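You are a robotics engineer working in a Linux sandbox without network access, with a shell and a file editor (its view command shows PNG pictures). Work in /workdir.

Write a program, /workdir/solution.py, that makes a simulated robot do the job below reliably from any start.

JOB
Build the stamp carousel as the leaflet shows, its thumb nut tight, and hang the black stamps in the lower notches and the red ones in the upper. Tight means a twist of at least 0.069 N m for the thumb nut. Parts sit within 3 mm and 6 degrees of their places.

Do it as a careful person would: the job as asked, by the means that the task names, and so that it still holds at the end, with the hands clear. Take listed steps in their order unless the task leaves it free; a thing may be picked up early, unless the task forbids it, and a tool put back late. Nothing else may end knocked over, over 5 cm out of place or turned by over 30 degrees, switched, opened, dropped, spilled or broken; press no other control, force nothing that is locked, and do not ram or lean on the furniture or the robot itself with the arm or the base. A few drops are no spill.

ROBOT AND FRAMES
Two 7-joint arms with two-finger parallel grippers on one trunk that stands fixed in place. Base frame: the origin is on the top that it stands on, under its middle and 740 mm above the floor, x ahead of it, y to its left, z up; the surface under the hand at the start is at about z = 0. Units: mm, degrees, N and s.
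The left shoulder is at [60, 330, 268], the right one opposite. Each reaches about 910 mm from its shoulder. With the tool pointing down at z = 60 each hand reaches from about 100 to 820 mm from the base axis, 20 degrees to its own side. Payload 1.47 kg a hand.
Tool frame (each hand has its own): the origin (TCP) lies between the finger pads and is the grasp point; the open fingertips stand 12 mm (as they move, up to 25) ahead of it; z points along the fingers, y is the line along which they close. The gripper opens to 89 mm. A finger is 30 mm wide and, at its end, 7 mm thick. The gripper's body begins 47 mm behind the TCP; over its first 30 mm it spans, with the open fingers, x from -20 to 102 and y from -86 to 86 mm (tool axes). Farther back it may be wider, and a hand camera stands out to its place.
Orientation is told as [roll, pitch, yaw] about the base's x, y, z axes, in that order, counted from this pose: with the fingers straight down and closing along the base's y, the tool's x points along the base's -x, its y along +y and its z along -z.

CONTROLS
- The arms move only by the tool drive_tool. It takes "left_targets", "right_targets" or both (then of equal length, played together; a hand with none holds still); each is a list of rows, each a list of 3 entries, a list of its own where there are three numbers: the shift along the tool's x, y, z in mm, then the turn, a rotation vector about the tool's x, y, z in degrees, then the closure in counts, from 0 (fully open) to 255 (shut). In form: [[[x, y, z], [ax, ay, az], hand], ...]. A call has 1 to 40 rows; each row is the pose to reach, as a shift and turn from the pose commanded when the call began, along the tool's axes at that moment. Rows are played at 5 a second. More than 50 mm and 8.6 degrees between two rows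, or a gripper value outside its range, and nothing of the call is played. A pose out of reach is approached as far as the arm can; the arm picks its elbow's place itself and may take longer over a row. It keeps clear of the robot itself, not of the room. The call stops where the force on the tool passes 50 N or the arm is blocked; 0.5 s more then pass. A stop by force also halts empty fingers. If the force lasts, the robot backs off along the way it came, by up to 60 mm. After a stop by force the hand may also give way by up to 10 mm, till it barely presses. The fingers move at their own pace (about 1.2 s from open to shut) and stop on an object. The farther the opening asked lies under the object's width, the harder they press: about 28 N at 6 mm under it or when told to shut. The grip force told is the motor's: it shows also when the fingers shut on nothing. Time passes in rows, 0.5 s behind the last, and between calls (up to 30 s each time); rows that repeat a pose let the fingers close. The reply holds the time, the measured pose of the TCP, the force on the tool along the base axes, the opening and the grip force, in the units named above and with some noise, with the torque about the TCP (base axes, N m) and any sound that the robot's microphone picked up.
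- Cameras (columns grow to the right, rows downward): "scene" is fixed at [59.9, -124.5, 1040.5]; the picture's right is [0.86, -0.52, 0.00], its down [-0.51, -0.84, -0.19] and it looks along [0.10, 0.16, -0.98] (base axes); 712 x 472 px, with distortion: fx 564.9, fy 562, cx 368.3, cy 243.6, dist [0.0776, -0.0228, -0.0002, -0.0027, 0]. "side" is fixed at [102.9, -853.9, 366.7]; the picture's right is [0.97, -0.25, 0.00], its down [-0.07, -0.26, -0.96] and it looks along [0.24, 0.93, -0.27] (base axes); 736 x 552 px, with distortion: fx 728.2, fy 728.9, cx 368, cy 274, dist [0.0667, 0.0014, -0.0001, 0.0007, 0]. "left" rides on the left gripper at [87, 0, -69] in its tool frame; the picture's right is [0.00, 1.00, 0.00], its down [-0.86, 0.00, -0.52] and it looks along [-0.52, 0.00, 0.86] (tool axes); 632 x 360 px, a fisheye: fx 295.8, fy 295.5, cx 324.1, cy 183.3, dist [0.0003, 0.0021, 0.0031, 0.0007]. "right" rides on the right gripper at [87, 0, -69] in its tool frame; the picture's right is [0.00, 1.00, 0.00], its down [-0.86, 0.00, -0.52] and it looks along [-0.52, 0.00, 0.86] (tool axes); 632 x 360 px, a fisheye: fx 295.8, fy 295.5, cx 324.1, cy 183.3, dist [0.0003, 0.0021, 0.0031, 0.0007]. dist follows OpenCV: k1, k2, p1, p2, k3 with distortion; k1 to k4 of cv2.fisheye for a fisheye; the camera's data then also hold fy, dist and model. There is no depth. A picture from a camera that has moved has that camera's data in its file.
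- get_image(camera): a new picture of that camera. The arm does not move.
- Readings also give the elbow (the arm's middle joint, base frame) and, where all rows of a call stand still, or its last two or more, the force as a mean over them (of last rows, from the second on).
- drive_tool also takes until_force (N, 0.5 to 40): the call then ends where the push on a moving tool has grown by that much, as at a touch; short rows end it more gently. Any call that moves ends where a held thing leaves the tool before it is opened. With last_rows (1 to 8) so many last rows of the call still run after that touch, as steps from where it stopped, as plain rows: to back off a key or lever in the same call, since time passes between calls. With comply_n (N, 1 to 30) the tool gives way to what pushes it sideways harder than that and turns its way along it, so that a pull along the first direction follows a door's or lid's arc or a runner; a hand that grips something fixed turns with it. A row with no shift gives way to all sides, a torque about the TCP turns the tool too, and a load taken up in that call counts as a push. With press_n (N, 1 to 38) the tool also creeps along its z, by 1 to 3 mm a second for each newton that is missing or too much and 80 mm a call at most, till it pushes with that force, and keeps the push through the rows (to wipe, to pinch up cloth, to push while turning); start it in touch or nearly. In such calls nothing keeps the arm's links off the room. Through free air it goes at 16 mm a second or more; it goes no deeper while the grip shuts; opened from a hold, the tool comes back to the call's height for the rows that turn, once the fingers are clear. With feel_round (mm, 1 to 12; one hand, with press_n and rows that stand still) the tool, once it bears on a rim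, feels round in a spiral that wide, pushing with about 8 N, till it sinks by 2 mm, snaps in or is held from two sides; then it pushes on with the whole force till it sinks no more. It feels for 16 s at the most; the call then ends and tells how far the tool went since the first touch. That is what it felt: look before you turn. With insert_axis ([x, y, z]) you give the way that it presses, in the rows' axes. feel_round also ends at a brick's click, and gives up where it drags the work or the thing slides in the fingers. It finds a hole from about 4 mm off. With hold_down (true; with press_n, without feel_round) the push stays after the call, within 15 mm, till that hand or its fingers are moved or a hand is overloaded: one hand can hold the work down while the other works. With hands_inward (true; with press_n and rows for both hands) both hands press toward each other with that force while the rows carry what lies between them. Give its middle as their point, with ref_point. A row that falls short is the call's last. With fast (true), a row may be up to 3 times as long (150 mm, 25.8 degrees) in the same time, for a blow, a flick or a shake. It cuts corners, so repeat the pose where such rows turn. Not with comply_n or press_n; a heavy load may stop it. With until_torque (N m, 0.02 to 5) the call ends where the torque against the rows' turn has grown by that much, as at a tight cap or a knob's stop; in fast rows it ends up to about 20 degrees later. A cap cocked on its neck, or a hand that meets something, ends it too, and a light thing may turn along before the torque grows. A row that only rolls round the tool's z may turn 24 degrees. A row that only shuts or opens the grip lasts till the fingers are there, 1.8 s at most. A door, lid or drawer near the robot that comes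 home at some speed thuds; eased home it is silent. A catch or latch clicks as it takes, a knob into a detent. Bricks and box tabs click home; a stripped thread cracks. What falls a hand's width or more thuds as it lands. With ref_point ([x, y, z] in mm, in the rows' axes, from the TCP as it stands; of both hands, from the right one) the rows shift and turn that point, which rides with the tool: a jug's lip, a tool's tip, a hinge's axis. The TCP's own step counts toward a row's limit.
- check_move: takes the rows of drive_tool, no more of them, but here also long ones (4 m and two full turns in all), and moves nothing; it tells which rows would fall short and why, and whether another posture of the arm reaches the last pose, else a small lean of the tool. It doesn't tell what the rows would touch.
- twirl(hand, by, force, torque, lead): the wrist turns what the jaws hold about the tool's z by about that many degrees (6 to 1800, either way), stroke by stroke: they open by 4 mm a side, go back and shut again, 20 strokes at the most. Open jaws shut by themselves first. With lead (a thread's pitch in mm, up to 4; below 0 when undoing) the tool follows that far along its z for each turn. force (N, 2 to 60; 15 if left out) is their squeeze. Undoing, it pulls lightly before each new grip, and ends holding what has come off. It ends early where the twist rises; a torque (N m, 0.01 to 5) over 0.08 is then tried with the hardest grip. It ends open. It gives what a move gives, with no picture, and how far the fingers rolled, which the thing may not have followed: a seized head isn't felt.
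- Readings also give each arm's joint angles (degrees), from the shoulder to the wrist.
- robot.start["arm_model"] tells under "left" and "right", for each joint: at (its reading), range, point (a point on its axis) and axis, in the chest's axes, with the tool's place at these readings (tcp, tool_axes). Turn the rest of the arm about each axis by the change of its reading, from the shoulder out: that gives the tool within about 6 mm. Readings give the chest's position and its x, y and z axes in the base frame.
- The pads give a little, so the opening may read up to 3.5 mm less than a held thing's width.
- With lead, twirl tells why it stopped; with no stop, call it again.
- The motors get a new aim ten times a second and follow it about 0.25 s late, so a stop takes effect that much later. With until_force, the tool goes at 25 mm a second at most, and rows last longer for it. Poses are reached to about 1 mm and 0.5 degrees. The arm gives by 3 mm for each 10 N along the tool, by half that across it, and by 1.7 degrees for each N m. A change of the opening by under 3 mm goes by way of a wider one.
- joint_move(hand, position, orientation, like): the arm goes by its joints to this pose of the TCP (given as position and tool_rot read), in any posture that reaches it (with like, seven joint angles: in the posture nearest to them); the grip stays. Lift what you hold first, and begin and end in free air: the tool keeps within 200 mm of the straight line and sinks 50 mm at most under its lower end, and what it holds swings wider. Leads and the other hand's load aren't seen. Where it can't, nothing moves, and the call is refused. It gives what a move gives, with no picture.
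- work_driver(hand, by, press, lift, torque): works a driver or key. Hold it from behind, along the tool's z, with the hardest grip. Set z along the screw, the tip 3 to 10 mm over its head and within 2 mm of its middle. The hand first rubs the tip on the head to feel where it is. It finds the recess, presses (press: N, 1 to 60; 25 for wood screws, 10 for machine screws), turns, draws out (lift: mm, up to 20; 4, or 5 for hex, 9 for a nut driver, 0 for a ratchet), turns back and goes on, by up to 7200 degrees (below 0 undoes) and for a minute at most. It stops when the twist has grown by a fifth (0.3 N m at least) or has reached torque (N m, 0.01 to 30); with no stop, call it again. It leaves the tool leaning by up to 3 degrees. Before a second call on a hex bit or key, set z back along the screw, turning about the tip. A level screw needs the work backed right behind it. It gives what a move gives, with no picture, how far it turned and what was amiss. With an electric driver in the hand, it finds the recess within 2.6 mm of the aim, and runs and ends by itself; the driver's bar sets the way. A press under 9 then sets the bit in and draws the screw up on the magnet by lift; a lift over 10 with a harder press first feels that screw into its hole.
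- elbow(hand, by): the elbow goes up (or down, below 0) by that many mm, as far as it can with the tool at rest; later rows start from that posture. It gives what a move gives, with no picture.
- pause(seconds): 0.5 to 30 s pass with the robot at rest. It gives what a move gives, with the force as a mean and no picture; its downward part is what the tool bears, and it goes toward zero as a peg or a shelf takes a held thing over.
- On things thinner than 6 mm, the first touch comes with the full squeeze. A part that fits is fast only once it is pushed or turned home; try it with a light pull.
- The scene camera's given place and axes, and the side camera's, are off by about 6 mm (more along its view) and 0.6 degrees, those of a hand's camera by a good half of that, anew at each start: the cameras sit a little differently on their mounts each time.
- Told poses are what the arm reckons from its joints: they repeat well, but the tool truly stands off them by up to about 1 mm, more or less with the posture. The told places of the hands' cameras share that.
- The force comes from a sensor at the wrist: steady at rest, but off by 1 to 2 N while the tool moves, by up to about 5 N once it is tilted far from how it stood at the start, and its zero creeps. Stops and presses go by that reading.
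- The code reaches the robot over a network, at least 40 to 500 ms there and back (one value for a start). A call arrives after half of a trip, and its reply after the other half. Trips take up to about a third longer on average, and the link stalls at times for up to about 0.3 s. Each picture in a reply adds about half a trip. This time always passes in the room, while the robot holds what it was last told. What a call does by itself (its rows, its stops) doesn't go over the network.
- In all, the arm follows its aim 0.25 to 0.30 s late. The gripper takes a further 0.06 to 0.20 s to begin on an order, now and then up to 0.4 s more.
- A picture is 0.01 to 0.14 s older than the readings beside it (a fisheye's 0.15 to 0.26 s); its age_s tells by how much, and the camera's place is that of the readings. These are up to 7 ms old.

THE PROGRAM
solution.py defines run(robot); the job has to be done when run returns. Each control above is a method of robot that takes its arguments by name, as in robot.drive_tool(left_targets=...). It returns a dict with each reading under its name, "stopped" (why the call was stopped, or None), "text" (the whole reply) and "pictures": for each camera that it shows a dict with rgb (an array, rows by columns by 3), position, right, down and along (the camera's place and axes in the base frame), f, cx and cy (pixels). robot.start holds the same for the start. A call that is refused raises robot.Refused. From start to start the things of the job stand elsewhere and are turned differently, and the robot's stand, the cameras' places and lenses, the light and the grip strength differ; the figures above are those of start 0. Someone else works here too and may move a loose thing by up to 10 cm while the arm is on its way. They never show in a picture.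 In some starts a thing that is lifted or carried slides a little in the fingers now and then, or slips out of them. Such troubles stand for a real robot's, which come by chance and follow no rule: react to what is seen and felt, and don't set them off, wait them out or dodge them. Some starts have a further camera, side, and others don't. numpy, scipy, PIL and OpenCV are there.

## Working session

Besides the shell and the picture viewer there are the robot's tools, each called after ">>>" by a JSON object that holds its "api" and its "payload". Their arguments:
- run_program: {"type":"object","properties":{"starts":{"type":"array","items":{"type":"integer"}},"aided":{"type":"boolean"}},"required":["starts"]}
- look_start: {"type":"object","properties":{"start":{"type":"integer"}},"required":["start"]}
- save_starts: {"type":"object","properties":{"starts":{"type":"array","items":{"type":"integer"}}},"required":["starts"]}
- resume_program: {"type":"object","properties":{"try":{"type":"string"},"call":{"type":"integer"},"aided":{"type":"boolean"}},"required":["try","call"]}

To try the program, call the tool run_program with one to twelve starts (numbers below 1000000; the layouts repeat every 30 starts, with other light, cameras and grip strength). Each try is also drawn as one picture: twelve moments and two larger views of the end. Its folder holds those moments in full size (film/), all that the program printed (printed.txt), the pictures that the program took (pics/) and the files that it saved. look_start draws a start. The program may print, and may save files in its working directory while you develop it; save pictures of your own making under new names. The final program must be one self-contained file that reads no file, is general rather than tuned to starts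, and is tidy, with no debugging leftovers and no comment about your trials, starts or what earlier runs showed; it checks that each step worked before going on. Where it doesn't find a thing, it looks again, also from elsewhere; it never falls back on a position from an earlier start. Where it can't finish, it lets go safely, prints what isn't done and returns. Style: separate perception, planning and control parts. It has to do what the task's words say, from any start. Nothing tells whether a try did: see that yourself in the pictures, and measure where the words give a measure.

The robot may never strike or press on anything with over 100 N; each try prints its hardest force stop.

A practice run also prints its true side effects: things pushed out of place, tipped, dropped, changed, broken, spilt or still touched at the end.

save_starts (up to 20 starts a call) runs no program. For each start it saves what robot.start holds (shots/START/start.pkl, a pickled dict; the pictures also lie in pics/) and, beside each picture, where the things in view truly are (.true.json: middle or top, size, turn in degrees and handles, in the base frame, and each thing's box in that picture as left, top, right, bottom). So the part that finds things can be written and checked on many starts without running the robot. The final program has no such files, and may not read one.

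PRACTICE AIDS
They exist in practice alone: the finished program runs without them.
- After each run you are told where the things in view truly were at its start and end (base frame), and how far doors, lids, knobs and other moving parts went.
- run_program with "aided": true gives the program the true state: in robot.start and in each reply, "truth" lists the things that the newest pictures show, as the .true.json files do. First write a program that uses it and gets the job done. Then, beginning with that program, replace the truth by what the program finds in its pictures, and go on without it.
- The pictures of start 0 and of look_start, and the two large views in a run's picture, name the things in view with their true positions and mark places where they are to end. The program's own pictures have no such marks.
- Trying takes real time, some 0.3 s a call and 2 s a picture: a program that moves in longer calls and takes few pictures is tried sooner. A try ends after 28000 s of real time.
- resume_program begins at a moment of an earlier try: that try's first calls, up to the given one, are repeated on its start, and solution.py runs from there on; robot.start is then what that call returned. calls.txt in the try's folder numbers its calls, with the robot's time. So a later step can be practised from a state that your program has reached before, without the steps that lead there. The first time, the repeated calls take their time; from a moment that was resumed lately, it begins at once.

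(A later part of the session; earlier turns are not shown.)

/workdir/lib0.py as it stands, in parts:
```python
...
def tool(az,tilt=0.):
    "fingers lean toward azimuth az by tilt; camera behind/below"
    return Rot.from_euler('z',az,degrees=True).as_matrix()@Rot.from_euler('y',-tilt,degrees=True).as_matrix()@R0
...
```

```bash
cd /workdir; ls runs/004_start0 runs/004_start0/*/ | head -90 | tr '\n' ' '; head -c 1500 runs/004_start0/printed.txt; head -5 runs/004_start0/calls.txt; cat > mont.py <<'EOF'
import sys, numpy as np, cv2
from PIL import Image
def mont(files,out,cols=2,scale=1.0,gain=1.4,crop=None,flip=False):
    ims=[]
    for f in files:
        im=np.array(Image.open(f).convert('RGB')) if isinstance(f,str) else f
        if crop: im=im[crop[1]:crop[3],crop[0]:crop[2]]
        if flip: im=im[::-1,::-1]
        im=cv2.resize(im,None,fx=scale,fy=scale,interpolation=cv2.INTER_CUBIC if scale>1 else cv2.INTER_AREA)
        im=np.clip(im*float(gain),0,255).astype(np.uint8)
        if isinstance(f,str): cv2.putText(im,f.split('/')[-1][:-4],(3,14),0,0.5,(255,255,0),1)
        ims.append(im)
    h=max(i.shape[0] for i in ims); w=max(i.shape[1] for i in ims)
    rows=(len(ims)+cols-1)//cols
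    M=np.zeros((rows*h,cols*w,3),np.uint8)
    for k,im in enumerate(ims): M[k//cols*h:k//cols*h+im.shape[0],k%cols*w:k%cols*w+im.shape[1]]=im
    Image.fromarray(M).save(out)
EOF
python3 -c "
from mont import *; import glob
f=sorted(glob.glob('runs/004_start0/pics/*left.png')); print(f)
mont(f[2:12],'tmp/a.png',2,1.25)
"
```

```text
runs/004_start0: calls.txt film film.png pics printed.txt shots.pkl solution.py  runs/004_start0/film/: 00_0s.png 01_5s.png 02_5s.png 03_11s.png 04_17s.png 05_17s.png 06_23s.png 07_23s.png 08_28s.png 09_34s.png 10_34s.png 11_39s.png  runs/004_start0/pics/: 000_left.json 000_left.png 000_right.json 000_right.png 000_scene.json 000_scene.png 000_side.json 000_side.png 002_left.json 002_left.png 004_left.json 004_left.png 006_left.json 006_left.png 009_left.json 009_left.png 011_left.json 011_left.png 012_side.json 012_side.png 016_left.json 016_left.png 018_left.json 018_left.png 019_side.json 019_side.png 023_left.json 023_left.png 024_side.json 024_side.png 026_left.json 026_left.png 027_side.json 027_side.png 030_left.json 030_left.png 031_side.json 031_side.png 033_left.json 033_left.png 034_side.json 034_side.png 036_left.json 036_left.png 039_left.json 039_left.png 041_left.json 041_left.png 044_left.json 044_left.png 046_left.json 046_left.png 048_left.json 048_left.png 049_side.json 049_side.png ['Refused', 'start']
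left t 1.4 real 1.9 to [420. 100. 300.] err [-0.2  0.  -0.3] aerr [-0.1 -0.1 -0. ] F [0.0, 0.0, 0.0] T [0.01, -0.01, 0.0] gap 88.8 0.2 q [2.7, -11.6, 27.2, 116.0, 5.5, 74.3, -152.0] None []
pic left 2.1
taken
left t 3.2 real 1.9 to [400. -20. 300.] err [-0.1 -0.3  0.4] aerr [0.2 0.1 0.3] F [0.5, -0.1, 0.5] T [-0.01, 0.06, -0.01] gap 88.8 0.1 q [8.3, -7.7, 40.2, 114.6, -7.2, 61.7, -128.3] None []
pic left 2.0
left t 4.9 real 1.8 to [330. 100. 300.] err [-0.7 -0.4  0. ] aerr [-0.3  0.  -0.1] F [0.3, 0.5, 0.0] T [-0.06, 0.04, 0.0] gap 88.8 0.1 q [9.7, -27.4, 24.8, 128.5, 11.7, 76.8, -150.8] None []
pic left 1.8
left t 7.0 real 2.3 to [294. 230. 150.] err [-0.1  0.3 -0.2] aerr [-0.3  0.2 -0.1] F [0.3, 0.0, 0.1] T [0.0, 0.05, 0.0] gap 88.8 0.0 q [9.0, -40.9, 14.4, 164.1, 11.6, 56.6, -166.6] None []
pic left 1.9
left t 8.4 real 1.4 to [294. 230.  80.] err [ 0.1  0.3 -0.1] aerr [-0.1  0.3 -0.1] F [0.0, 0.1, 0.0] T [-0.02, -0.01, 0.0] gap 88.8 0.1 q [9.8, -28.6, 16.1, 170.1, 12.6, 38.5, -166.0] None []
pic left 1.8
pic side 1.6
left t 10.7 real 2.1 to [195. 110. 120.] err [-0.8 -0.3  0.2] aerr [-0.1  0.  -0.1] F [0.4, 0.0, 0.5] T [0.0, 0.05, 0.0] gap 88.8 0.1 q [29.2, -40.0, 32.6, 165.8, 25.9, 52.3, -141.3] None []
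left t 13.0 real 3.4 to [195. 110. 120.] err [ 0.1  0.  -0.2] aerr [-0.3 -0.1 -0.2] F [0.2, 0.2, 0.0] T [-0.03, 0.04, -0.01] gap 88.8 0.0 q [67.8, -35.5, -10.7, 167.0, -8.2, 48.1, -175.6] None []
pic left 1.8
left t 14.3 real 1.4 to [195. 110.  60.] er1 1.4 s drive_tool
2 1.6 s get_image
3 3.2 s drive_tool
4 3.4 s get_image
5 4.9 s drive_tool
['runs/004_start0/pics/000_left.png', 'runs/004_start0/pics/002_left.png', 'runs/004_start0/pics/004_left.png', 'runs/004_start0/pics/006_left.png', 'runs/004_start0/pics/009_left.png', 'runs/004_start0/pics/011_left.png', 'runs/004_start0/pics/016_left.png', 'runs/004_start0/pics/018_left.png', 'runs/004_start0/pics/023_left.png', 'runs/004_start0/pics/026_left.png', 'runs/004_start0/pics/030_left.png', 'runs/004_start0/pics/033_left.png', 'runs/004_start0/pics/036_left.png', 'runs/004_start0/pics/039_left.png', 'runs/004_start0/pics/041_left.png', 'runs/004_start0/pics/044_left.png', 'runs/004_start0/pics/046_left.png', 'runs/004_start0/pics/048_left.png']
```

View /workdir/tmp/a.png

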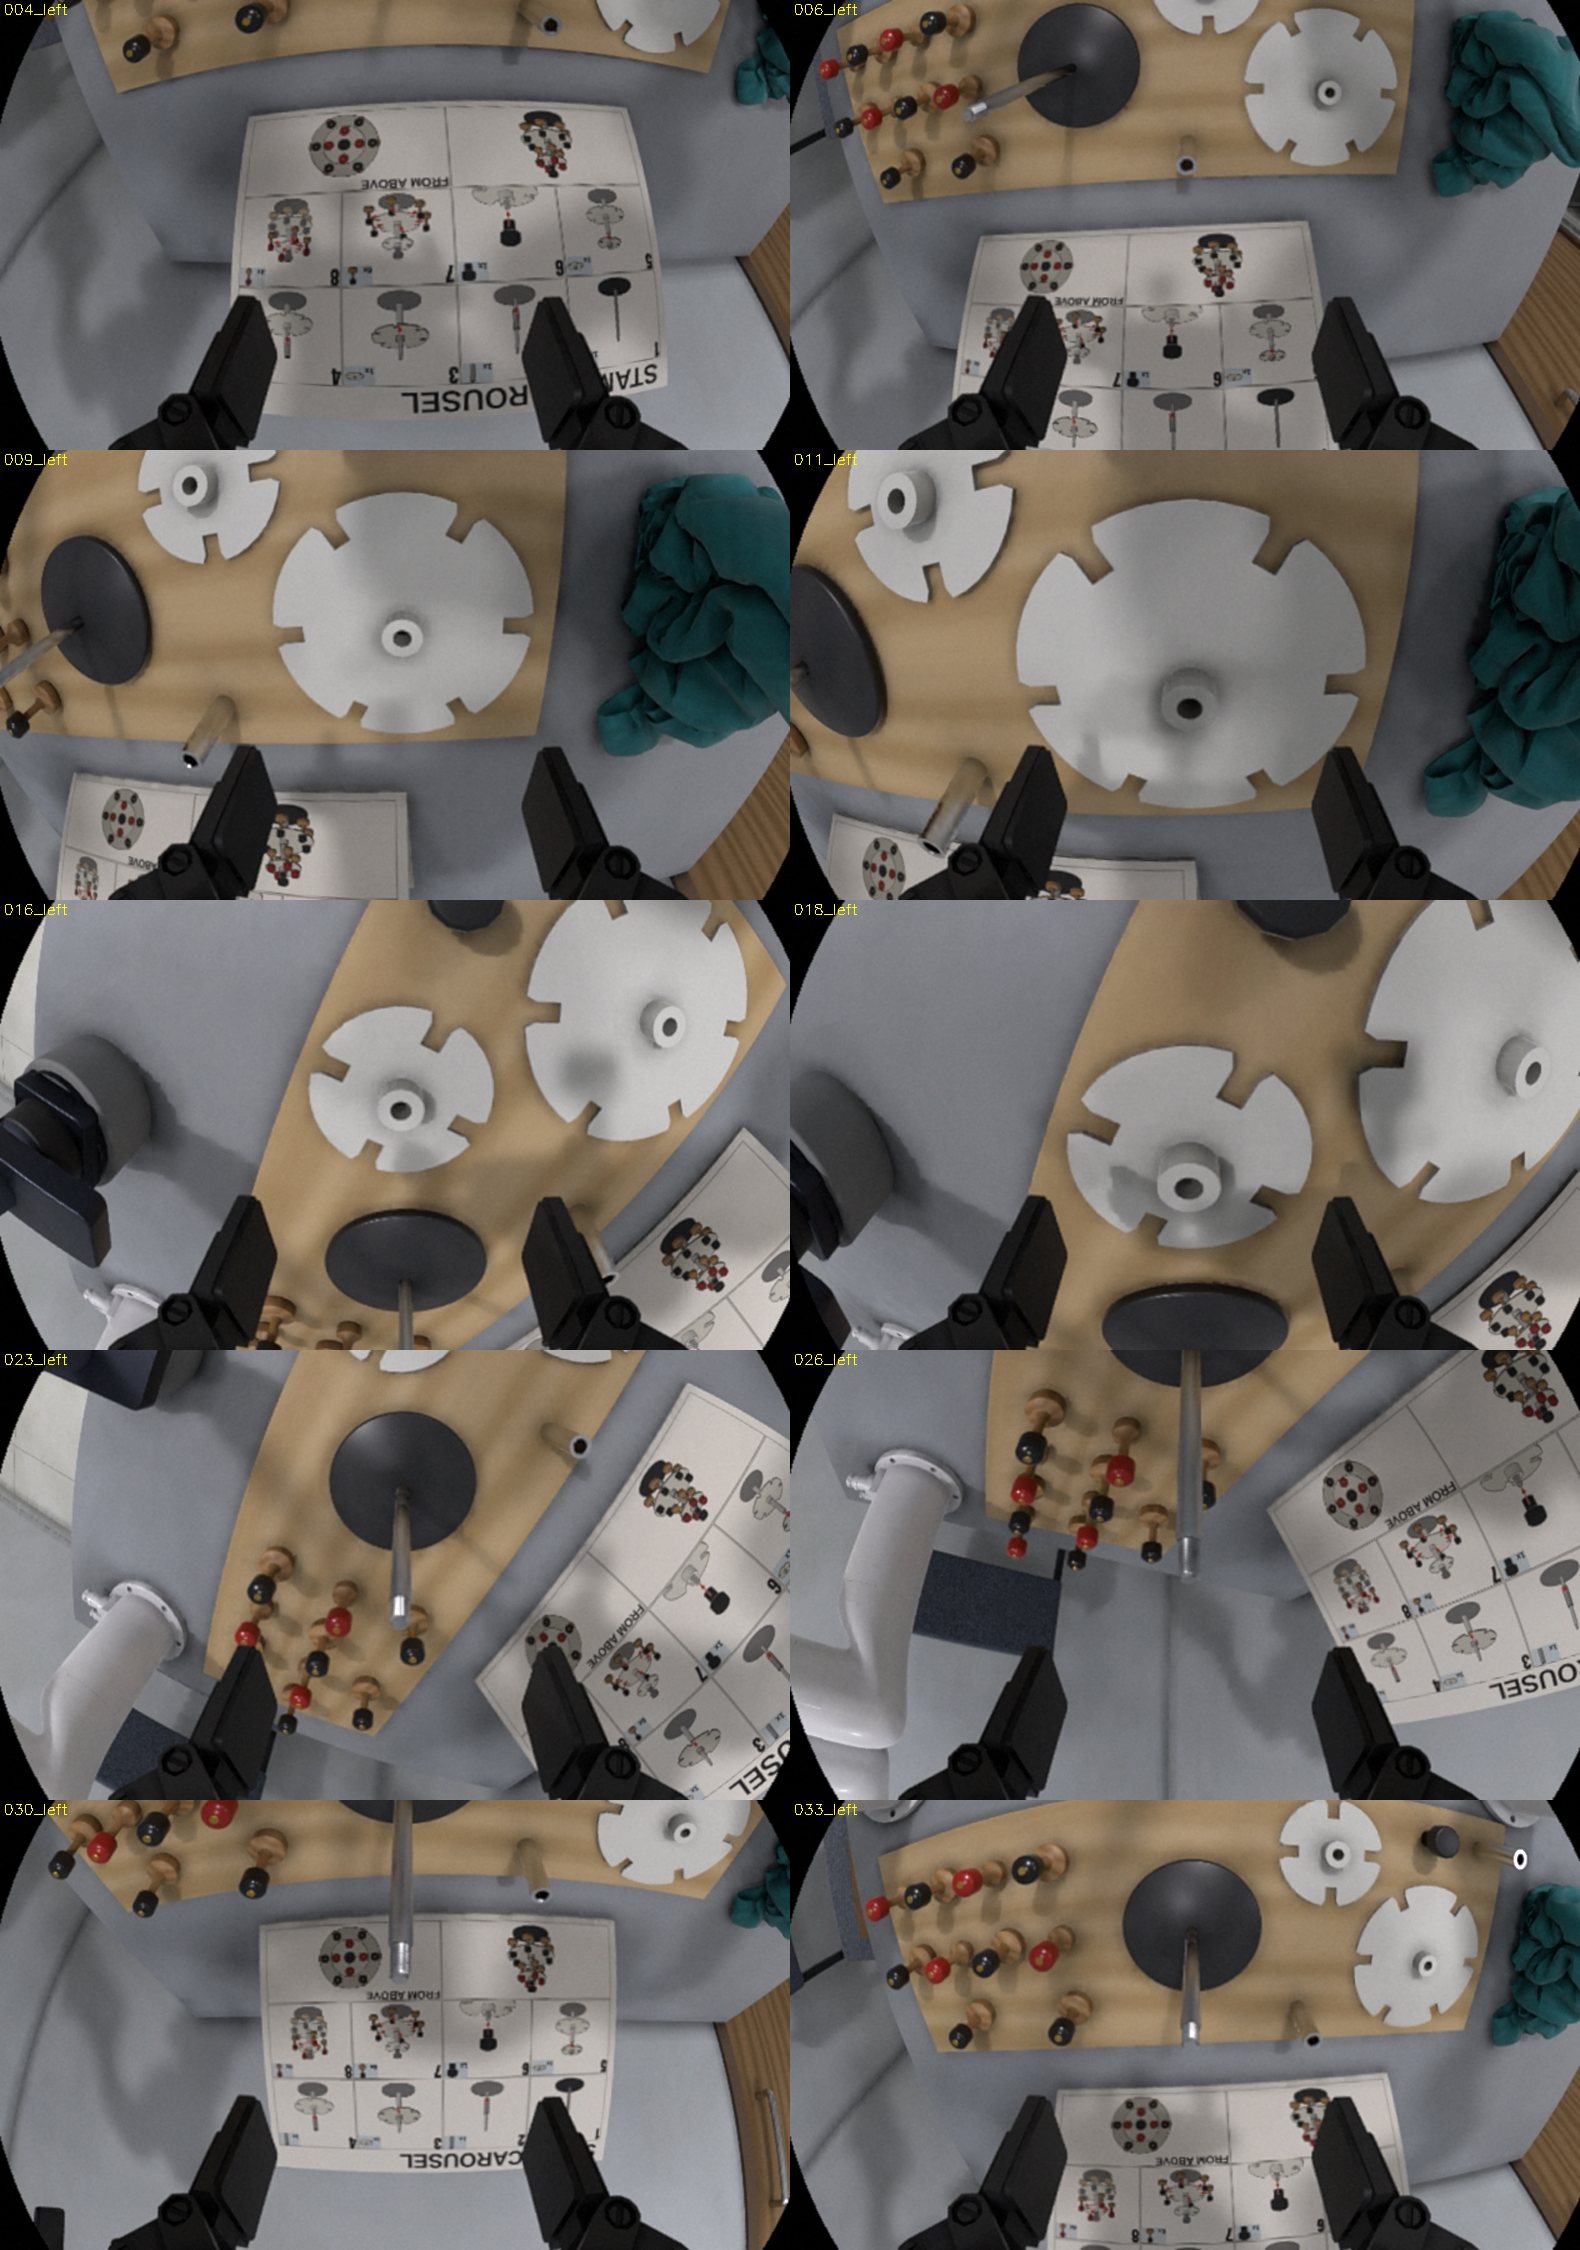

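```bash
cd /workdir; python3 -c "
from mont import *; import glob
f=sorted(glob.glob('runs/004_start0/pics/*side.png')); print(f)
mont(f[2:],'tmp/a.png',3,1.5,gain=1.8,crop=(120,0,470,400))
"
```

```text
['runs/004_start0/pics/000_side.png', 'runs/004_start0/pics/012_side.png', 'runs/004_start0/pics/019_side.png', 'runs/004_start0/pics/024_side.png', 'runs/004_start0/pics/027_side.png', 'runs/004_start0/pics/031_side.png', 'runs/004_start0/pics/034_side.png', 'runs/004_start0/pics/049_side.png']
```

View /workdir/tmp/a.png

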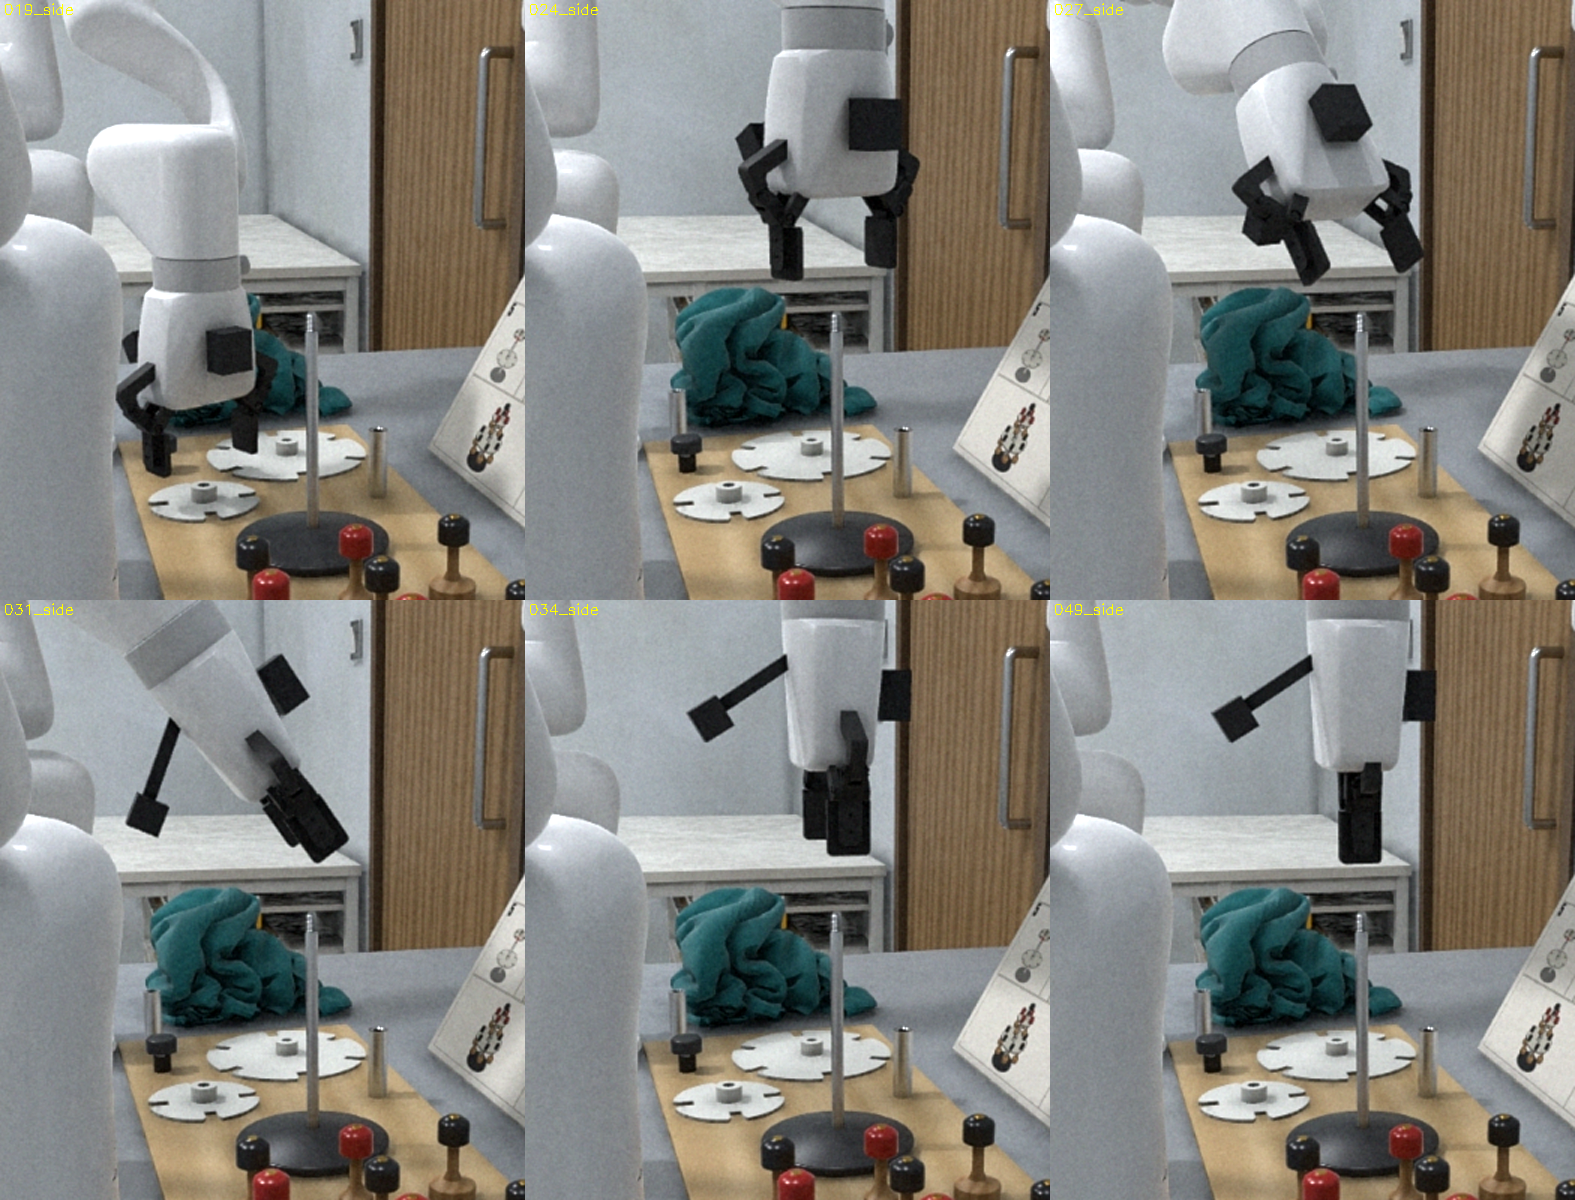

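```bash
cd /workdir; cat > cam0.py <<'EOF'
import numpy as np, cv2, json
from PIL import Image
from scipy.spatial.transform import Rotation as Rot
class Cam:
    def __init__(s,d,corr=None):
        s.d=d; s.rgb=d.get('rgb'); s.p=np.array(d['position'],float)
        A=np.array([d['right'],d['down'],d['along']],float).T
        U,_,V=np.linalg.svd(A); s.A=U@V
        if corr is not None:
            s.p=s.p+s.A@np.array(corr[:3]); s.A=s.A@Rot.from_rotvec(np.radians(corr[3:6])).as_matrix()
        s.f=np.array([d['f'],d.get('fy',d['f'])]); s.c=np.array([d['cx'],d['cy']]); s.k=np.array(d.get('dist',[0]*5),float); s.fish=d.get('model')=='fisheye'
    def proj(s,P):
        q=(np.asarray(P,float)-s.p)@s.A
        if s.fish:
            r=np.hypot(q[...,0],q[...,1])+1e-9; t=np.arctan2(r,q[...,2]); t2=t*t; k=s.k
            td=t*(1+t2*(k[0]+t2*(k[1]+t2*(k[2]+t2*k[3]))))
            u=q[...,:2]*(td/r)[...,None]
        else:
            x=q[...,0]/q[...,2]; y=q[...,1]/q[...,2]; r2=x*x+y*y; k1,k2,p1,p2,k3=s.k
            g=1+r2*(k1+r2*(k2+r2*k3))
            u=np.stack([x*g+2*p1*x*y+p2*(r2+2*x*x),y*g+p1*(r2+2*y*y)+2*p2*x*y],-1)
        return u*s.f+s.c
    def warp(s,P):
        uv=s.proj(P).astype(np.float32)
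        return cv2.remap(s.rgb,uv[...,0],uv[...,1],cv2.INTER_CUBIC)
    def ortho(s,c,half,z,res):
        g=np.arange(-half,half+1e-6,res); Y,X=np.meshgrid(c[1]-g,c[0]-g)
        return s.warp(np.stack([X,Y,np.full_like(X,z)],-1))
    def elev(s,c,half,z0,z1,res):
        d=np.array(c[:2])-s.p[:2]; d/=np.linalg.norm(d); t=np.array([d[1],-d[0],0])
        a=np.arange(-half,half+1e-6,res); z=np.arange(z1,z0-1e-6,-res)
        P=np.array([c[0],c[1],0])+a[None,:,None]*t+z[:,None,None]*np.array([0,0,1.])
        return s.warp(P)
def load(f):
    d=json.load(open(f[:-4]+'.json')); d['rgb']=np.array(Image.open(f).convert('RGB')); return d
EOF
python3 -c "
from cam0 import *; from mont import *
P='runs/004_start0/pics/'
a=Cam(load(P+'011_left.png')).ortho((294,230),90,11,0.2)
b=Cam(load(P+'018_left.png')).ortho((195,110),60,11,0.2)
c=Cam(load(P+'026_left.png')).elev((271,-16),15,150,220,0.1)
for im in (a,b):
    n=im.shape[0]
    for k in range(0,n,50): im[k,::4]=0; im[::4,k]=0
for k in range(0,700,50): c[k,::4]=0
for k in range(0,300,50): c[::4,k]=0
M=np.zeros((901,1810,3),np.uint8); M[:,:901]=a; M[:601,901:1502]=b; M[:701,1505:1806]=c
Image.fromarray(np.clip(M*1.4,0,255).astype(np.uint8)).save('tmp/a.png')
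"
```

```text
(no output)
```

View /workdir/tmp/a.png

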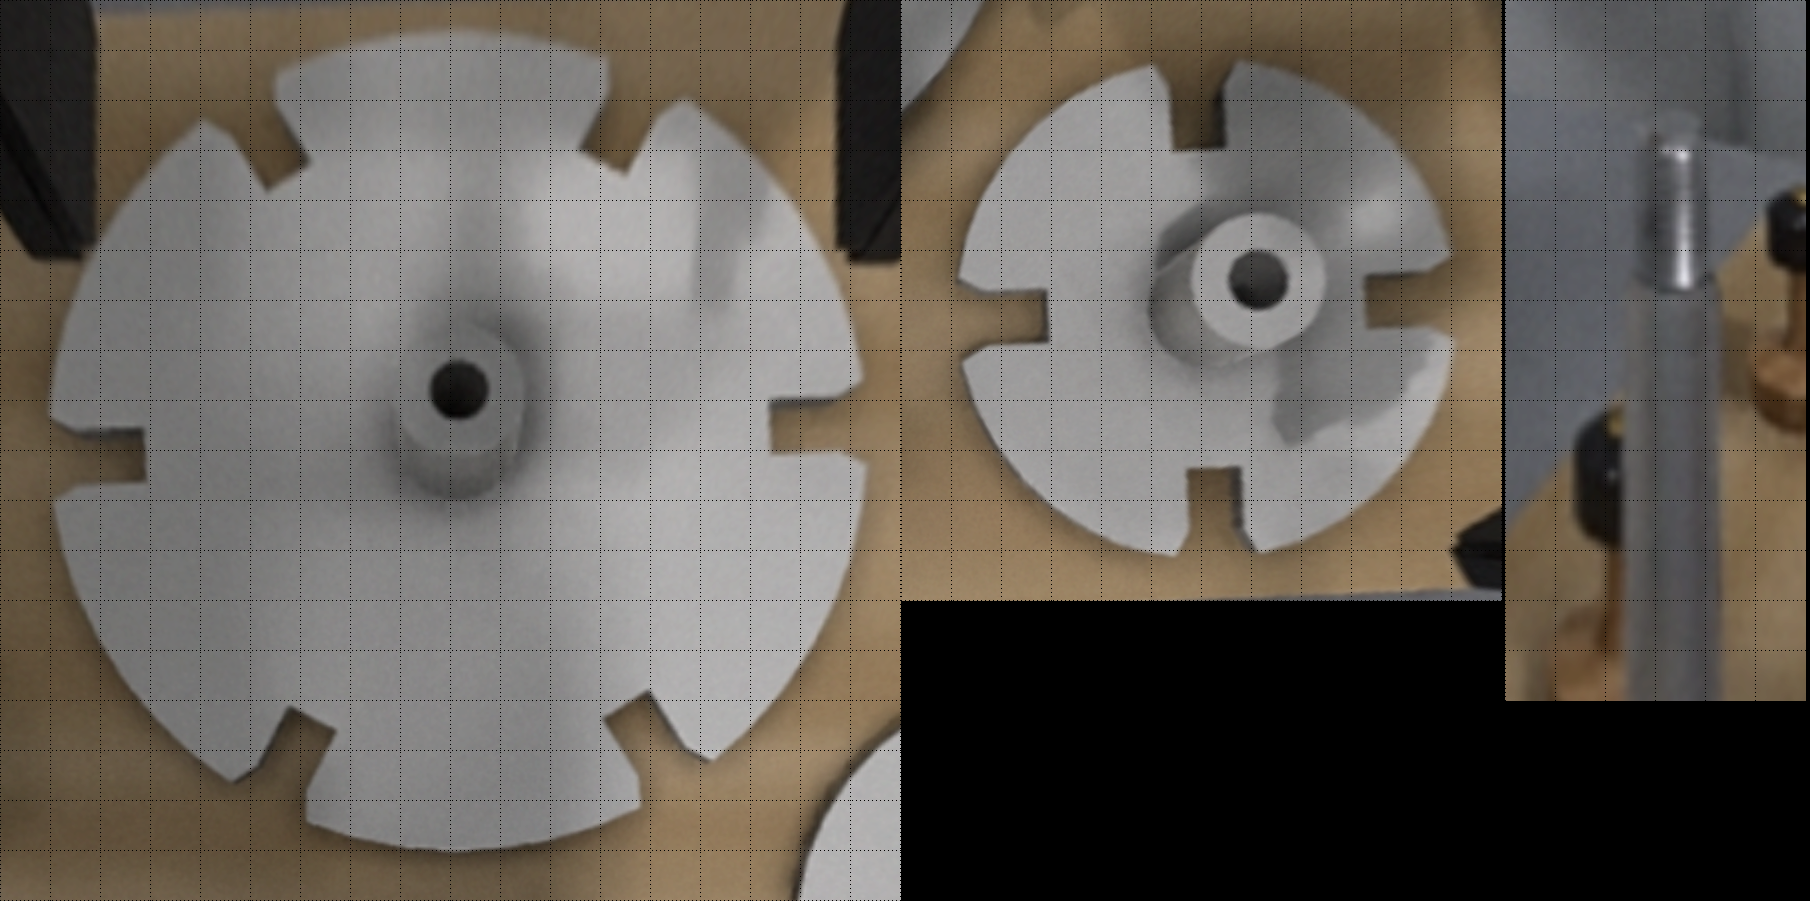

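```bash
cd /workdir; cat > fit0.py <<'EOF'
from cam0 import *
from scipy.ndimage import map_coordinates
from scipy.optimize import least_squares
import glob
def disc_outline(R,n,rin,hw=5.5,mw=8.5,ch=5.0):
    "points & outward normals; notch 0 along +x"
    P=[];N=[]
    def seg(a,b,k):
        a=np.array(a);b=np.array(b);t=(np.arange(k)+1)/(k+1); d=(b-a)/np.linalg.norm(b-a)
        for s in t: P.append(a+s*(b-a)); N.append([d[1],-d[0]])
    rm=np.sqrt(R*R-mw*mw)
    seg((rm-ch,-hw),(rin,-hw),4); seg((rin,-hw),(rin,hw),3); seg((rin,hw),(rm-ch,hw),4)
    a0=np.arcsin(mw/R)+0.03
    for a in np.linspace(a0,2*np.pi/n-a0,16): P.append([R*np.cos(a),R*np.sin(a)]); N.append([np.cos(a),np.sin(a)])
    P=np.array(P)@[1,1j];N=np.array(N)@[1,1j]
    e=np.exp(2j*np.pi*np.arange(n)/n)[:,None]
    return (e*P).ravel(),(e*N).ravel()
def ring(R,k=60):
    e=np.exp(2j*np.pi*np.arange(k)/k); return R*e,e
def place(PN,x,y,z,yaw):
    e=np.exp(1j*np.radians(yaw)); P=PN[0]*e+x+1j*y; N=PN[1]*e
    return np.stack([P.real,P.imag,np.full(len(P),z)],-1),np.stack([N.real,N.imag,0*N.real],-1)
def imnorm(c,P,N):
    T=np.stack([-N[:,1],N[:,0],0*N[:,0]],-1); u=c.proj(P); t=c.proj(P+T*.1)-u; o=c.proj(P+N*.1)-u
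    n=np.stack([t[:,1],-t[:,0]],-1); n/=np.linalg.norm(n,axis=1)[:,None]
    return u,n*np.sign((n*o).sum(1))[:,None]
def search(img,u,n,w,sign):
    t=np.arange(-w-1,w+1.01,.5); q=u[:,None]+t[None,:,None]*n[:,None]
    v=map_coordinates(img,[q[...,1],q[...,0]],order=1,cval=np.nan)
    g=sign*(v[:,4:]-v[:,:-4]); t=t[2:-2]; ok=~np.isnan(g).any(1); g=np.nan_to_num(g)
    k=np.clip(g.argmax(1),1,len(t)-2); i=np.arange(len(u))
    a,b,c=g[i,k-1],g[i,k],g[i,k+1]
    off=t[k]+.5*np.clip(.5*(a-c)/np.minimum(a-2*b+c,-1e-6),-1,1)
    return u+off[:,None]*n,b*ok
if __name__=='__main__':
    Pd='runs/004_start0/pics/'
    D=[load(Pd+f'{k:03d}_left.png') for k in (6,9,11,16,18,23,30,33)]
    def model(x):
        L=disc_outline(x[12],6,x[13],x[14]); S=disc_outline(x[15],4,x[16],x[14])
        return [(*place(L,x[6],x[7],x[17],x[8]),-1),(*place(S,x[9],x[10],x[17],x[11]),-1),
          (*place(ring(x[18],16),x[6],x[7],x[19],0),1),(*place(ring(x[18],16),x[9],x[10],x[19],0),1)]
    x=np.array([0,0,0,0,0,0,294,230,93,195,110,93,83,63,5.5,51.5,32,11,5.5,26,0.])
    for w in (8,5,3,2,2):
        obs=[]
        for d in D:
            c=Cam(d,x[:6]); img=cv2.GaussianBlur(d['rgb'][...,2].astype(np.float32),(0,0),.6); o=[]
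            for P,N,s in model(x):
                u,n=imnorm(c,P,N); tg,st=search(img,u,n,w,s); o.append((tg,n,st>12))
            obs.append(o)
        def res(x,split=False):
            r=[]
            M=model(x)
            for d,o in zip(D,obs):
                c=Cam(d,x[:6]); r.append(np.concatenate([(((c.proj(P)-tg)*n).sum(1)-s*x[20])[ok] for (P,N,s),(tg,n,ok) in zip(M,o)]))
            return r if split else np.concatenate(r)
        x=least_squares(res,x,loss='cauchy',f_scale=.4).x
        print(np.round(x,2),[round(float(np.median(abs(r))),2) for r in res(x,True) if len(r)])
    np.save('tmp/corr0.npy',x[:6])
EOF
python3 fit0.py
```

```text
[ 2.5600e+00 -1.1300e+00 -5.3700e+00 -2.2000e-01  1.9000e-01 -2.0000e-01
  2.9376e+02  2.3210e+02  9.2850e+01  1.9487e+02  1.1227e+02  9.2820e+01
  8.2640e+01  6.3120e+01  5.6200e+00  5.0650e+01  3.2120e+01  1.3720e+01
  4.9900e+00  2.7840e+01  4.0000e-02] [0.39, 0.52, 0.37, 0.17, 0.19, 1.24, 0.19, 0.13]
[ 2.5500e+00 -1.0700e+00 -5.2100e+00 -2.0000e-01  1.9000e-01 -1.8000e-01
  2.9379e+02  2.3199e+02  9.2830e+01  1.9489e+02  1.1225e+02  9.2820e+01
  8.2640e+01  6.3090e+01  5.6200e+00  5.0630e+01  3.2080e+01  1.3650e+01
  5.3200e+00  2.7780e+01  8.0000e-02] [0.45, 0.57, 0.27, 0.16, 0.19, 1.2, 0.12, 0.11]
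[ 2.5400e+00 -1.0700e+00 -5.2100e+00 -2.0000e-01  1.9000e-01 -1.9000e-01
  2.9379e+02  2.3198e+02  9.2840e+01  1.9488e+02  1.1224e+02  9.2820e+01
  8.2640e+01  6.3070e+01  5.6300e+00  5.0630e+01  3.2070e+01  1.3650e+01
  5.3300e+00  2.7780e+01  9.0000e-02] [0.46, 0.56, 0.28, 0.17, 0.19, 1.18, 0.14, 0.11]
[ 2.5400e+00 -1.0700e+00 -5.2000e+00 -2.0000e-01  1.9000e-01 -1.9000e-01
  2.9379e+02  2.3197e+02  9.2840e+01  1.9488e+02  1.1223e+02  9.2820e+01
  8.2640e+01  6.3070e+01  5.6300e+00  5.0630e+01  3.2070e+01  1.3620e+01
  5.3300e+00  2.7760e+01  9.0000e-02] [0.46, 0.56, 0.29, 0.17, 0.19, 1.14, 0.15, 0.11]
[ 2.5400e+00 -1.0700e+00 -5.2100e+00 -2.0000e-01  1.9000e-01 -1.9000e-01
  2.9379e+02  2.3197e+02  9.2840e+01  1.9488e+02  1.1223e+02  9.2820e+01
  8.2640e+01  6.3070e+01  5.6300e+00  5.0630e+01  3.2070e+01  1.3630e+01
  5.3300e+00  2.7770e+01  9.0000e-02] [0.46, 0.56, 0.29, 0.17, 0.19, 1.13, 0.15, 0.11]
```

```bash
cd /workdir
cat > kin0.py <<'EOF'
import numpy as np, pickle
from scipy.spatial.transform import Rotation as Rot
from lib0 import tool
class Kin:
    def __init__(s,m,chest=(0,0,268)):
        s.q0=np.array(m['at']); s.pt=np.array(m['point'])+chest; s.ax=np.array(m['axis']); s.ax/=np.linalg.norm(s.ax,axis=1)[:,None]
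        s.tcp=np.array(m['tcp'])+chest; s.R=np.array(m['tool_axes']).T; s.rng=np.array(m['range'])
    def fk(s,q):
        R=np.eye(3); t=np.zeros(3); P=[];A=[]
        Rs=Rot.from_rotvec(s.ax*np.radians(q-s.q0)[:,None]).as_matrix()
        for i in range(7):
            P.append(R@s.pt[i]+t); A.append(R@s.ax[i])
            t=t+R@(s.pt[i]-Rs[i]@s.pt[i]); R=R@Rs[i]
        return R@s.tcp+t,R@s.R,np.array(P),np.array(A)
    def ik(s,p,R,q,it=30):
        q=q.copy()
        for _ in range(it):
            fp,fR,P,A=s.fk(q); e=np.r_[(p-fp)/200,Rot.from_matrix(R@fR.T).as_rotvec()]
            J=np.vstack([np.cross(A,fp-P).T/200,A.T])
            dq=J.T@np.linalg.solve(J@J.T+1e-4*np.eye(6),e)
            q=np.clip(q+np.degrees(dq).clip(-10,10),s.rng[:,0],s.rng[:,1])
            if np.linalg.norm(e)<1e-3: break
        return q,np.linalg.norm(e)*200
    def path(s,q,goals):
        for p,az,tl in goals:
            if not hasattr(s,'cur'): s.cur=np.r_[s.fk(q)[0],0,0]
            g=np.r_[p,az,tl]; worst=0
            for f in np.linspace(0,1,25)[1:]:
                c=s.cur+f*(g-s.cur); q,e=s.ik(c[:3],tool(c[3],c[4]),q); worst=max(worst,e)
            s.cur=g; print(g,np.round(q),round(e,1),round(worst,1),'elbow',np.round(s.fk(q)[2][3]),'wrist',np.round(s.fk(q)[2][5]))
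        return q
if __name__=='__main__':
    S=pickle.load(open('shots/0/start.pkl','rb'))
    k=Kin(S['arm_model']['left']); print(k.fk(np.array([82.1, -38.0, -26.5, 157.8, -34.1, 24.7, -157.1]))[0])
    print('right'); k=Kin(S['arm_model']['right'])
    k.path(k.q0,[((300,-50,300),60,0),((356,93,250),90,42),((356,93,70),90,42),((356,93,280),90,42),((271,-16,280),135,42),((271,-16,80),135,42),((271,-16,280),135,42),
     ((294,230,250),90,35),((294,230,40),90,35),((294,230,250),90,35),((271,-16,250),90,35),((271,-16,110),90,35),((271,-16,280),90,0),((161,284,250),90,0),((161,284,80),90,0),((165,214,50),90,0),((195,110,40),90,0),((271,-16,230),90,0)])
    print('left'); k=Kin(S['arm_model']['left'])
    k.path(k.q0,[((300,-50,300),0,0),((210,-324,250),0,15),((210,-324,80),0,15),((210,-324,80),90,15),((210,-324,80),180,15),((210,-324,80),270,15),((202,-145,80),270,15),((202,-145,80),0,15)]+[((271-70*np.cos(np.radians(a)),-16-70*np.sin(np.radians(a)),110),a,15) for a in (-30,30,90,150,210,270,330)])
EOF
python3 kin0.py
```

```text
[271.27335836 -15.51216243 250.33832541]
right
[300 -50 300  60   0] [ 104.  -32.  -43.  125.  -22.   80. -170.] 0.1 0.1 elbow [ 125. -439.  537.] wrist [ 273. -121.  547.]
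[356  93 250  90  42] [ 140.  -77.  -76.  132.  -74.   50. -175.] 2.4 2.4 elbow [ 308. -474.  347.] wrist [ 362. -128.  383.]
[356  93  70  90  42] [ 143.  -85. -102.  133. -101.   36. -171.] 0.1 0.8 elbow [ 324. -468.  280.] wrist [ 368. -128.  203.]
[356  93 280  90  42] [ 142.  -80.  -71.  129.  -73.   56. -175.] 0.4 0.5 elbow [ 314. -468.  339.] wrist [ 362. -128.  413.]
[271 -16 280 135  42] [ 164. -116.  -36.  131.  -70.  114. -175.] 97.3 97.3 elbow [ 340. -376.  178.] wrist [ 352. -188.  474.]
[271 -16  80 135  42] [ 121. -116.  -91.  142.  -80.   86. -175.] 193.5 193.5 elbow [ 242. -527.  139.] wrist [ 366. -213.  234.]
[271 -16 280 135  42] [ 164. -116.  -36.  131.  -70.  114. -175.] 97.3 190.7 elbow [ 340. -376.  178.] wrist [ 352. -188.  474.]
[294 230 250  90  35] [ 175.  -86.  -71.  112.  -91.   73. -161.] 7.2 93.1 elbow [ 355. -306.  303.] wrist [323.  27. 411.]
[294 230  40  90  35] [ 172. -100.  -95.  115. -113.   57. -159.] 0.1 1.2 elbow [ 353. -319.  215.] wrist [321.  30. 202.]
[294 230 250  90  35] [ 175.  -85.  -72.  112.  -90.   71. -161.] 1.4 1.4 elbow [ 354. -306.  310.] wrist [320.  29. 411.]
[271 -16 250  90  35] [ 130. -101.  -58.  151.  -75.   81. -168.] 0.2 0.2 elbow [ 283. -525.  237.] wrist [ 286. -219.  410.]
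[271 -16 110  90  35] [ 117. -108.  -90.  160. -100.   72. -175.] 0.1 0.1 elbow [ 232. -555.  176.] wrist [ 278. -220.  269.]
[271 -16 280  90   0] [ 154.  -72.  -56.  122.  -56.  107. -163.] 0.0 0.0 elbow [ 323. -408.  384.] wrist [293. -89. 527.]
[161 284 250  90   0] [ 175.  -44.  -91.   98.  -45.   84. -157.] 364.2 364.2 elbow [ 268. -296.  478.] wrist [323.  51. 497.]
[161 284  80  90   0] [ 175.  -78.  -91.  101.  -79.   87. -146.] 295.0 368.6 elbow [ 350. -303.  327.] wrist [393.  46. 327.]
[165 214  50  90   0] [ 175.  -83.  -90.  110.  -83.   87. -145.] 196.7 290.9 elbow [ 354. -303.  304.] wrist [343.  48. 297.]
[195 110  40  90   0] [ 175.  -83.  -90.  124.  -84.   86. -148.] 29.6 190.0 elbow [ 354. -303.  304.] wrist [257.  34. 287.]
[271 -16 230  90   0] [ 153.  -77.  -61.  128.  -61.  104. -162.] 0.2 18.9 elbow [ 330. -417.  358.] wrist [295. -88. 477.]
left
[300 -50 300   0   0] [  15.   -8.   40.  111.    5.   75. -126.] 0.1 0.2 elbow [ 52. 297. 564.] wrist [255.  11. 547.]
[ 210 -324  250    0   15] [ 63.  47.  39.  53. -42.  88. -86.] 0.0 0.0 elbow [139.  99. 438.] wrist [ 152. -248.  490.]
[ 210 -324   80    0   15] [ 59.  53.  36.  71. -47.  68. -76.] 0.1 0.1 elbow [166.  90. 409.] wrist [ 164. -250.  323.]
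[ 210 -324   80   90   15] [ 80.  73.  -4.  23.   0.  95. -13.] 68.5 70.0 elbow [116.  40. 304.] wrist [ 182. -303.  344.]
[ 210 -324   80  180   15] [69. 54.  7. 60.  9. 70. 69.] 0.0 85.4 elbow [152.  77. 396.] wrist [ 248. -253.  325.]
[ 210 -324   80  270   15] [ 88.  40. -14.  91.  21.  37. 153.] 0.0 0.2 elbow [ 81. 104. 460.] wrist [ 176. -195.  301.]
[ 202 -145   80  270   15] [ 90.  12. -16. 135.  21.  20. 145.] 0.1 0.1 elbow [ 75. 220. 544.] wrist [159. -21. 302.]
[ 202 -145   80    0   15] [ 61.  17.  18. 124. -31.  41. -79.] 0.0 0.1 elbow [111. 207. 534.] wrist [152. -70. 322.]
[210.37822174  19.         110.         -30.          15.        ] [  58.  -20.    9.  162.  -14.   26. -131.] 0.0 0.2 elbow [ 27. 368. 561.] wrist [142. 125. 336.]
[210.37822174 -51.         110.          30.          15.        ] [ 50.   2.  25. 136. -21.  48. -60.] 0.1 0.1 elbow [ 81. 271. 559.] wrist [153.  -8. 358.]
[271. -86. 110.  90.  15.] [ 50.  19.  17. 112. -13.  64. -16.] 0.0 0.1 elbow [139. 212. 530.] wrist [250. -79. 367.]
[331.62177826 -51.         110.         150.          15.        ] [ 45.  18.   8. 112.   3.  64.  21.] 0.0 0.0 elbow [156. 225. 529.] wrist [341. -25. 367.]
[331.62177826  19.         110.         210.          15.        ] [ 41.   3.   2. 135.  19.  49.  59.] 0.0 0.0 elbow [110. 285. 558.] wrist [322.  89. 358.]
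[271.  54. 110. 270.  15.] [ 40. -19.  11. 161.  27.  29. 117.] 0.1 0.1 elbow [ 20. 351. 562.] wrist [204. 152. 339.]
[210.37822174  19.         110.         330.          15.        ] [  1. -55.  74. 157.  63.  48. 175.] 0.7 0.7 elbow [-172.  285.  449.] wrist [ 89.  82. 329.]
```

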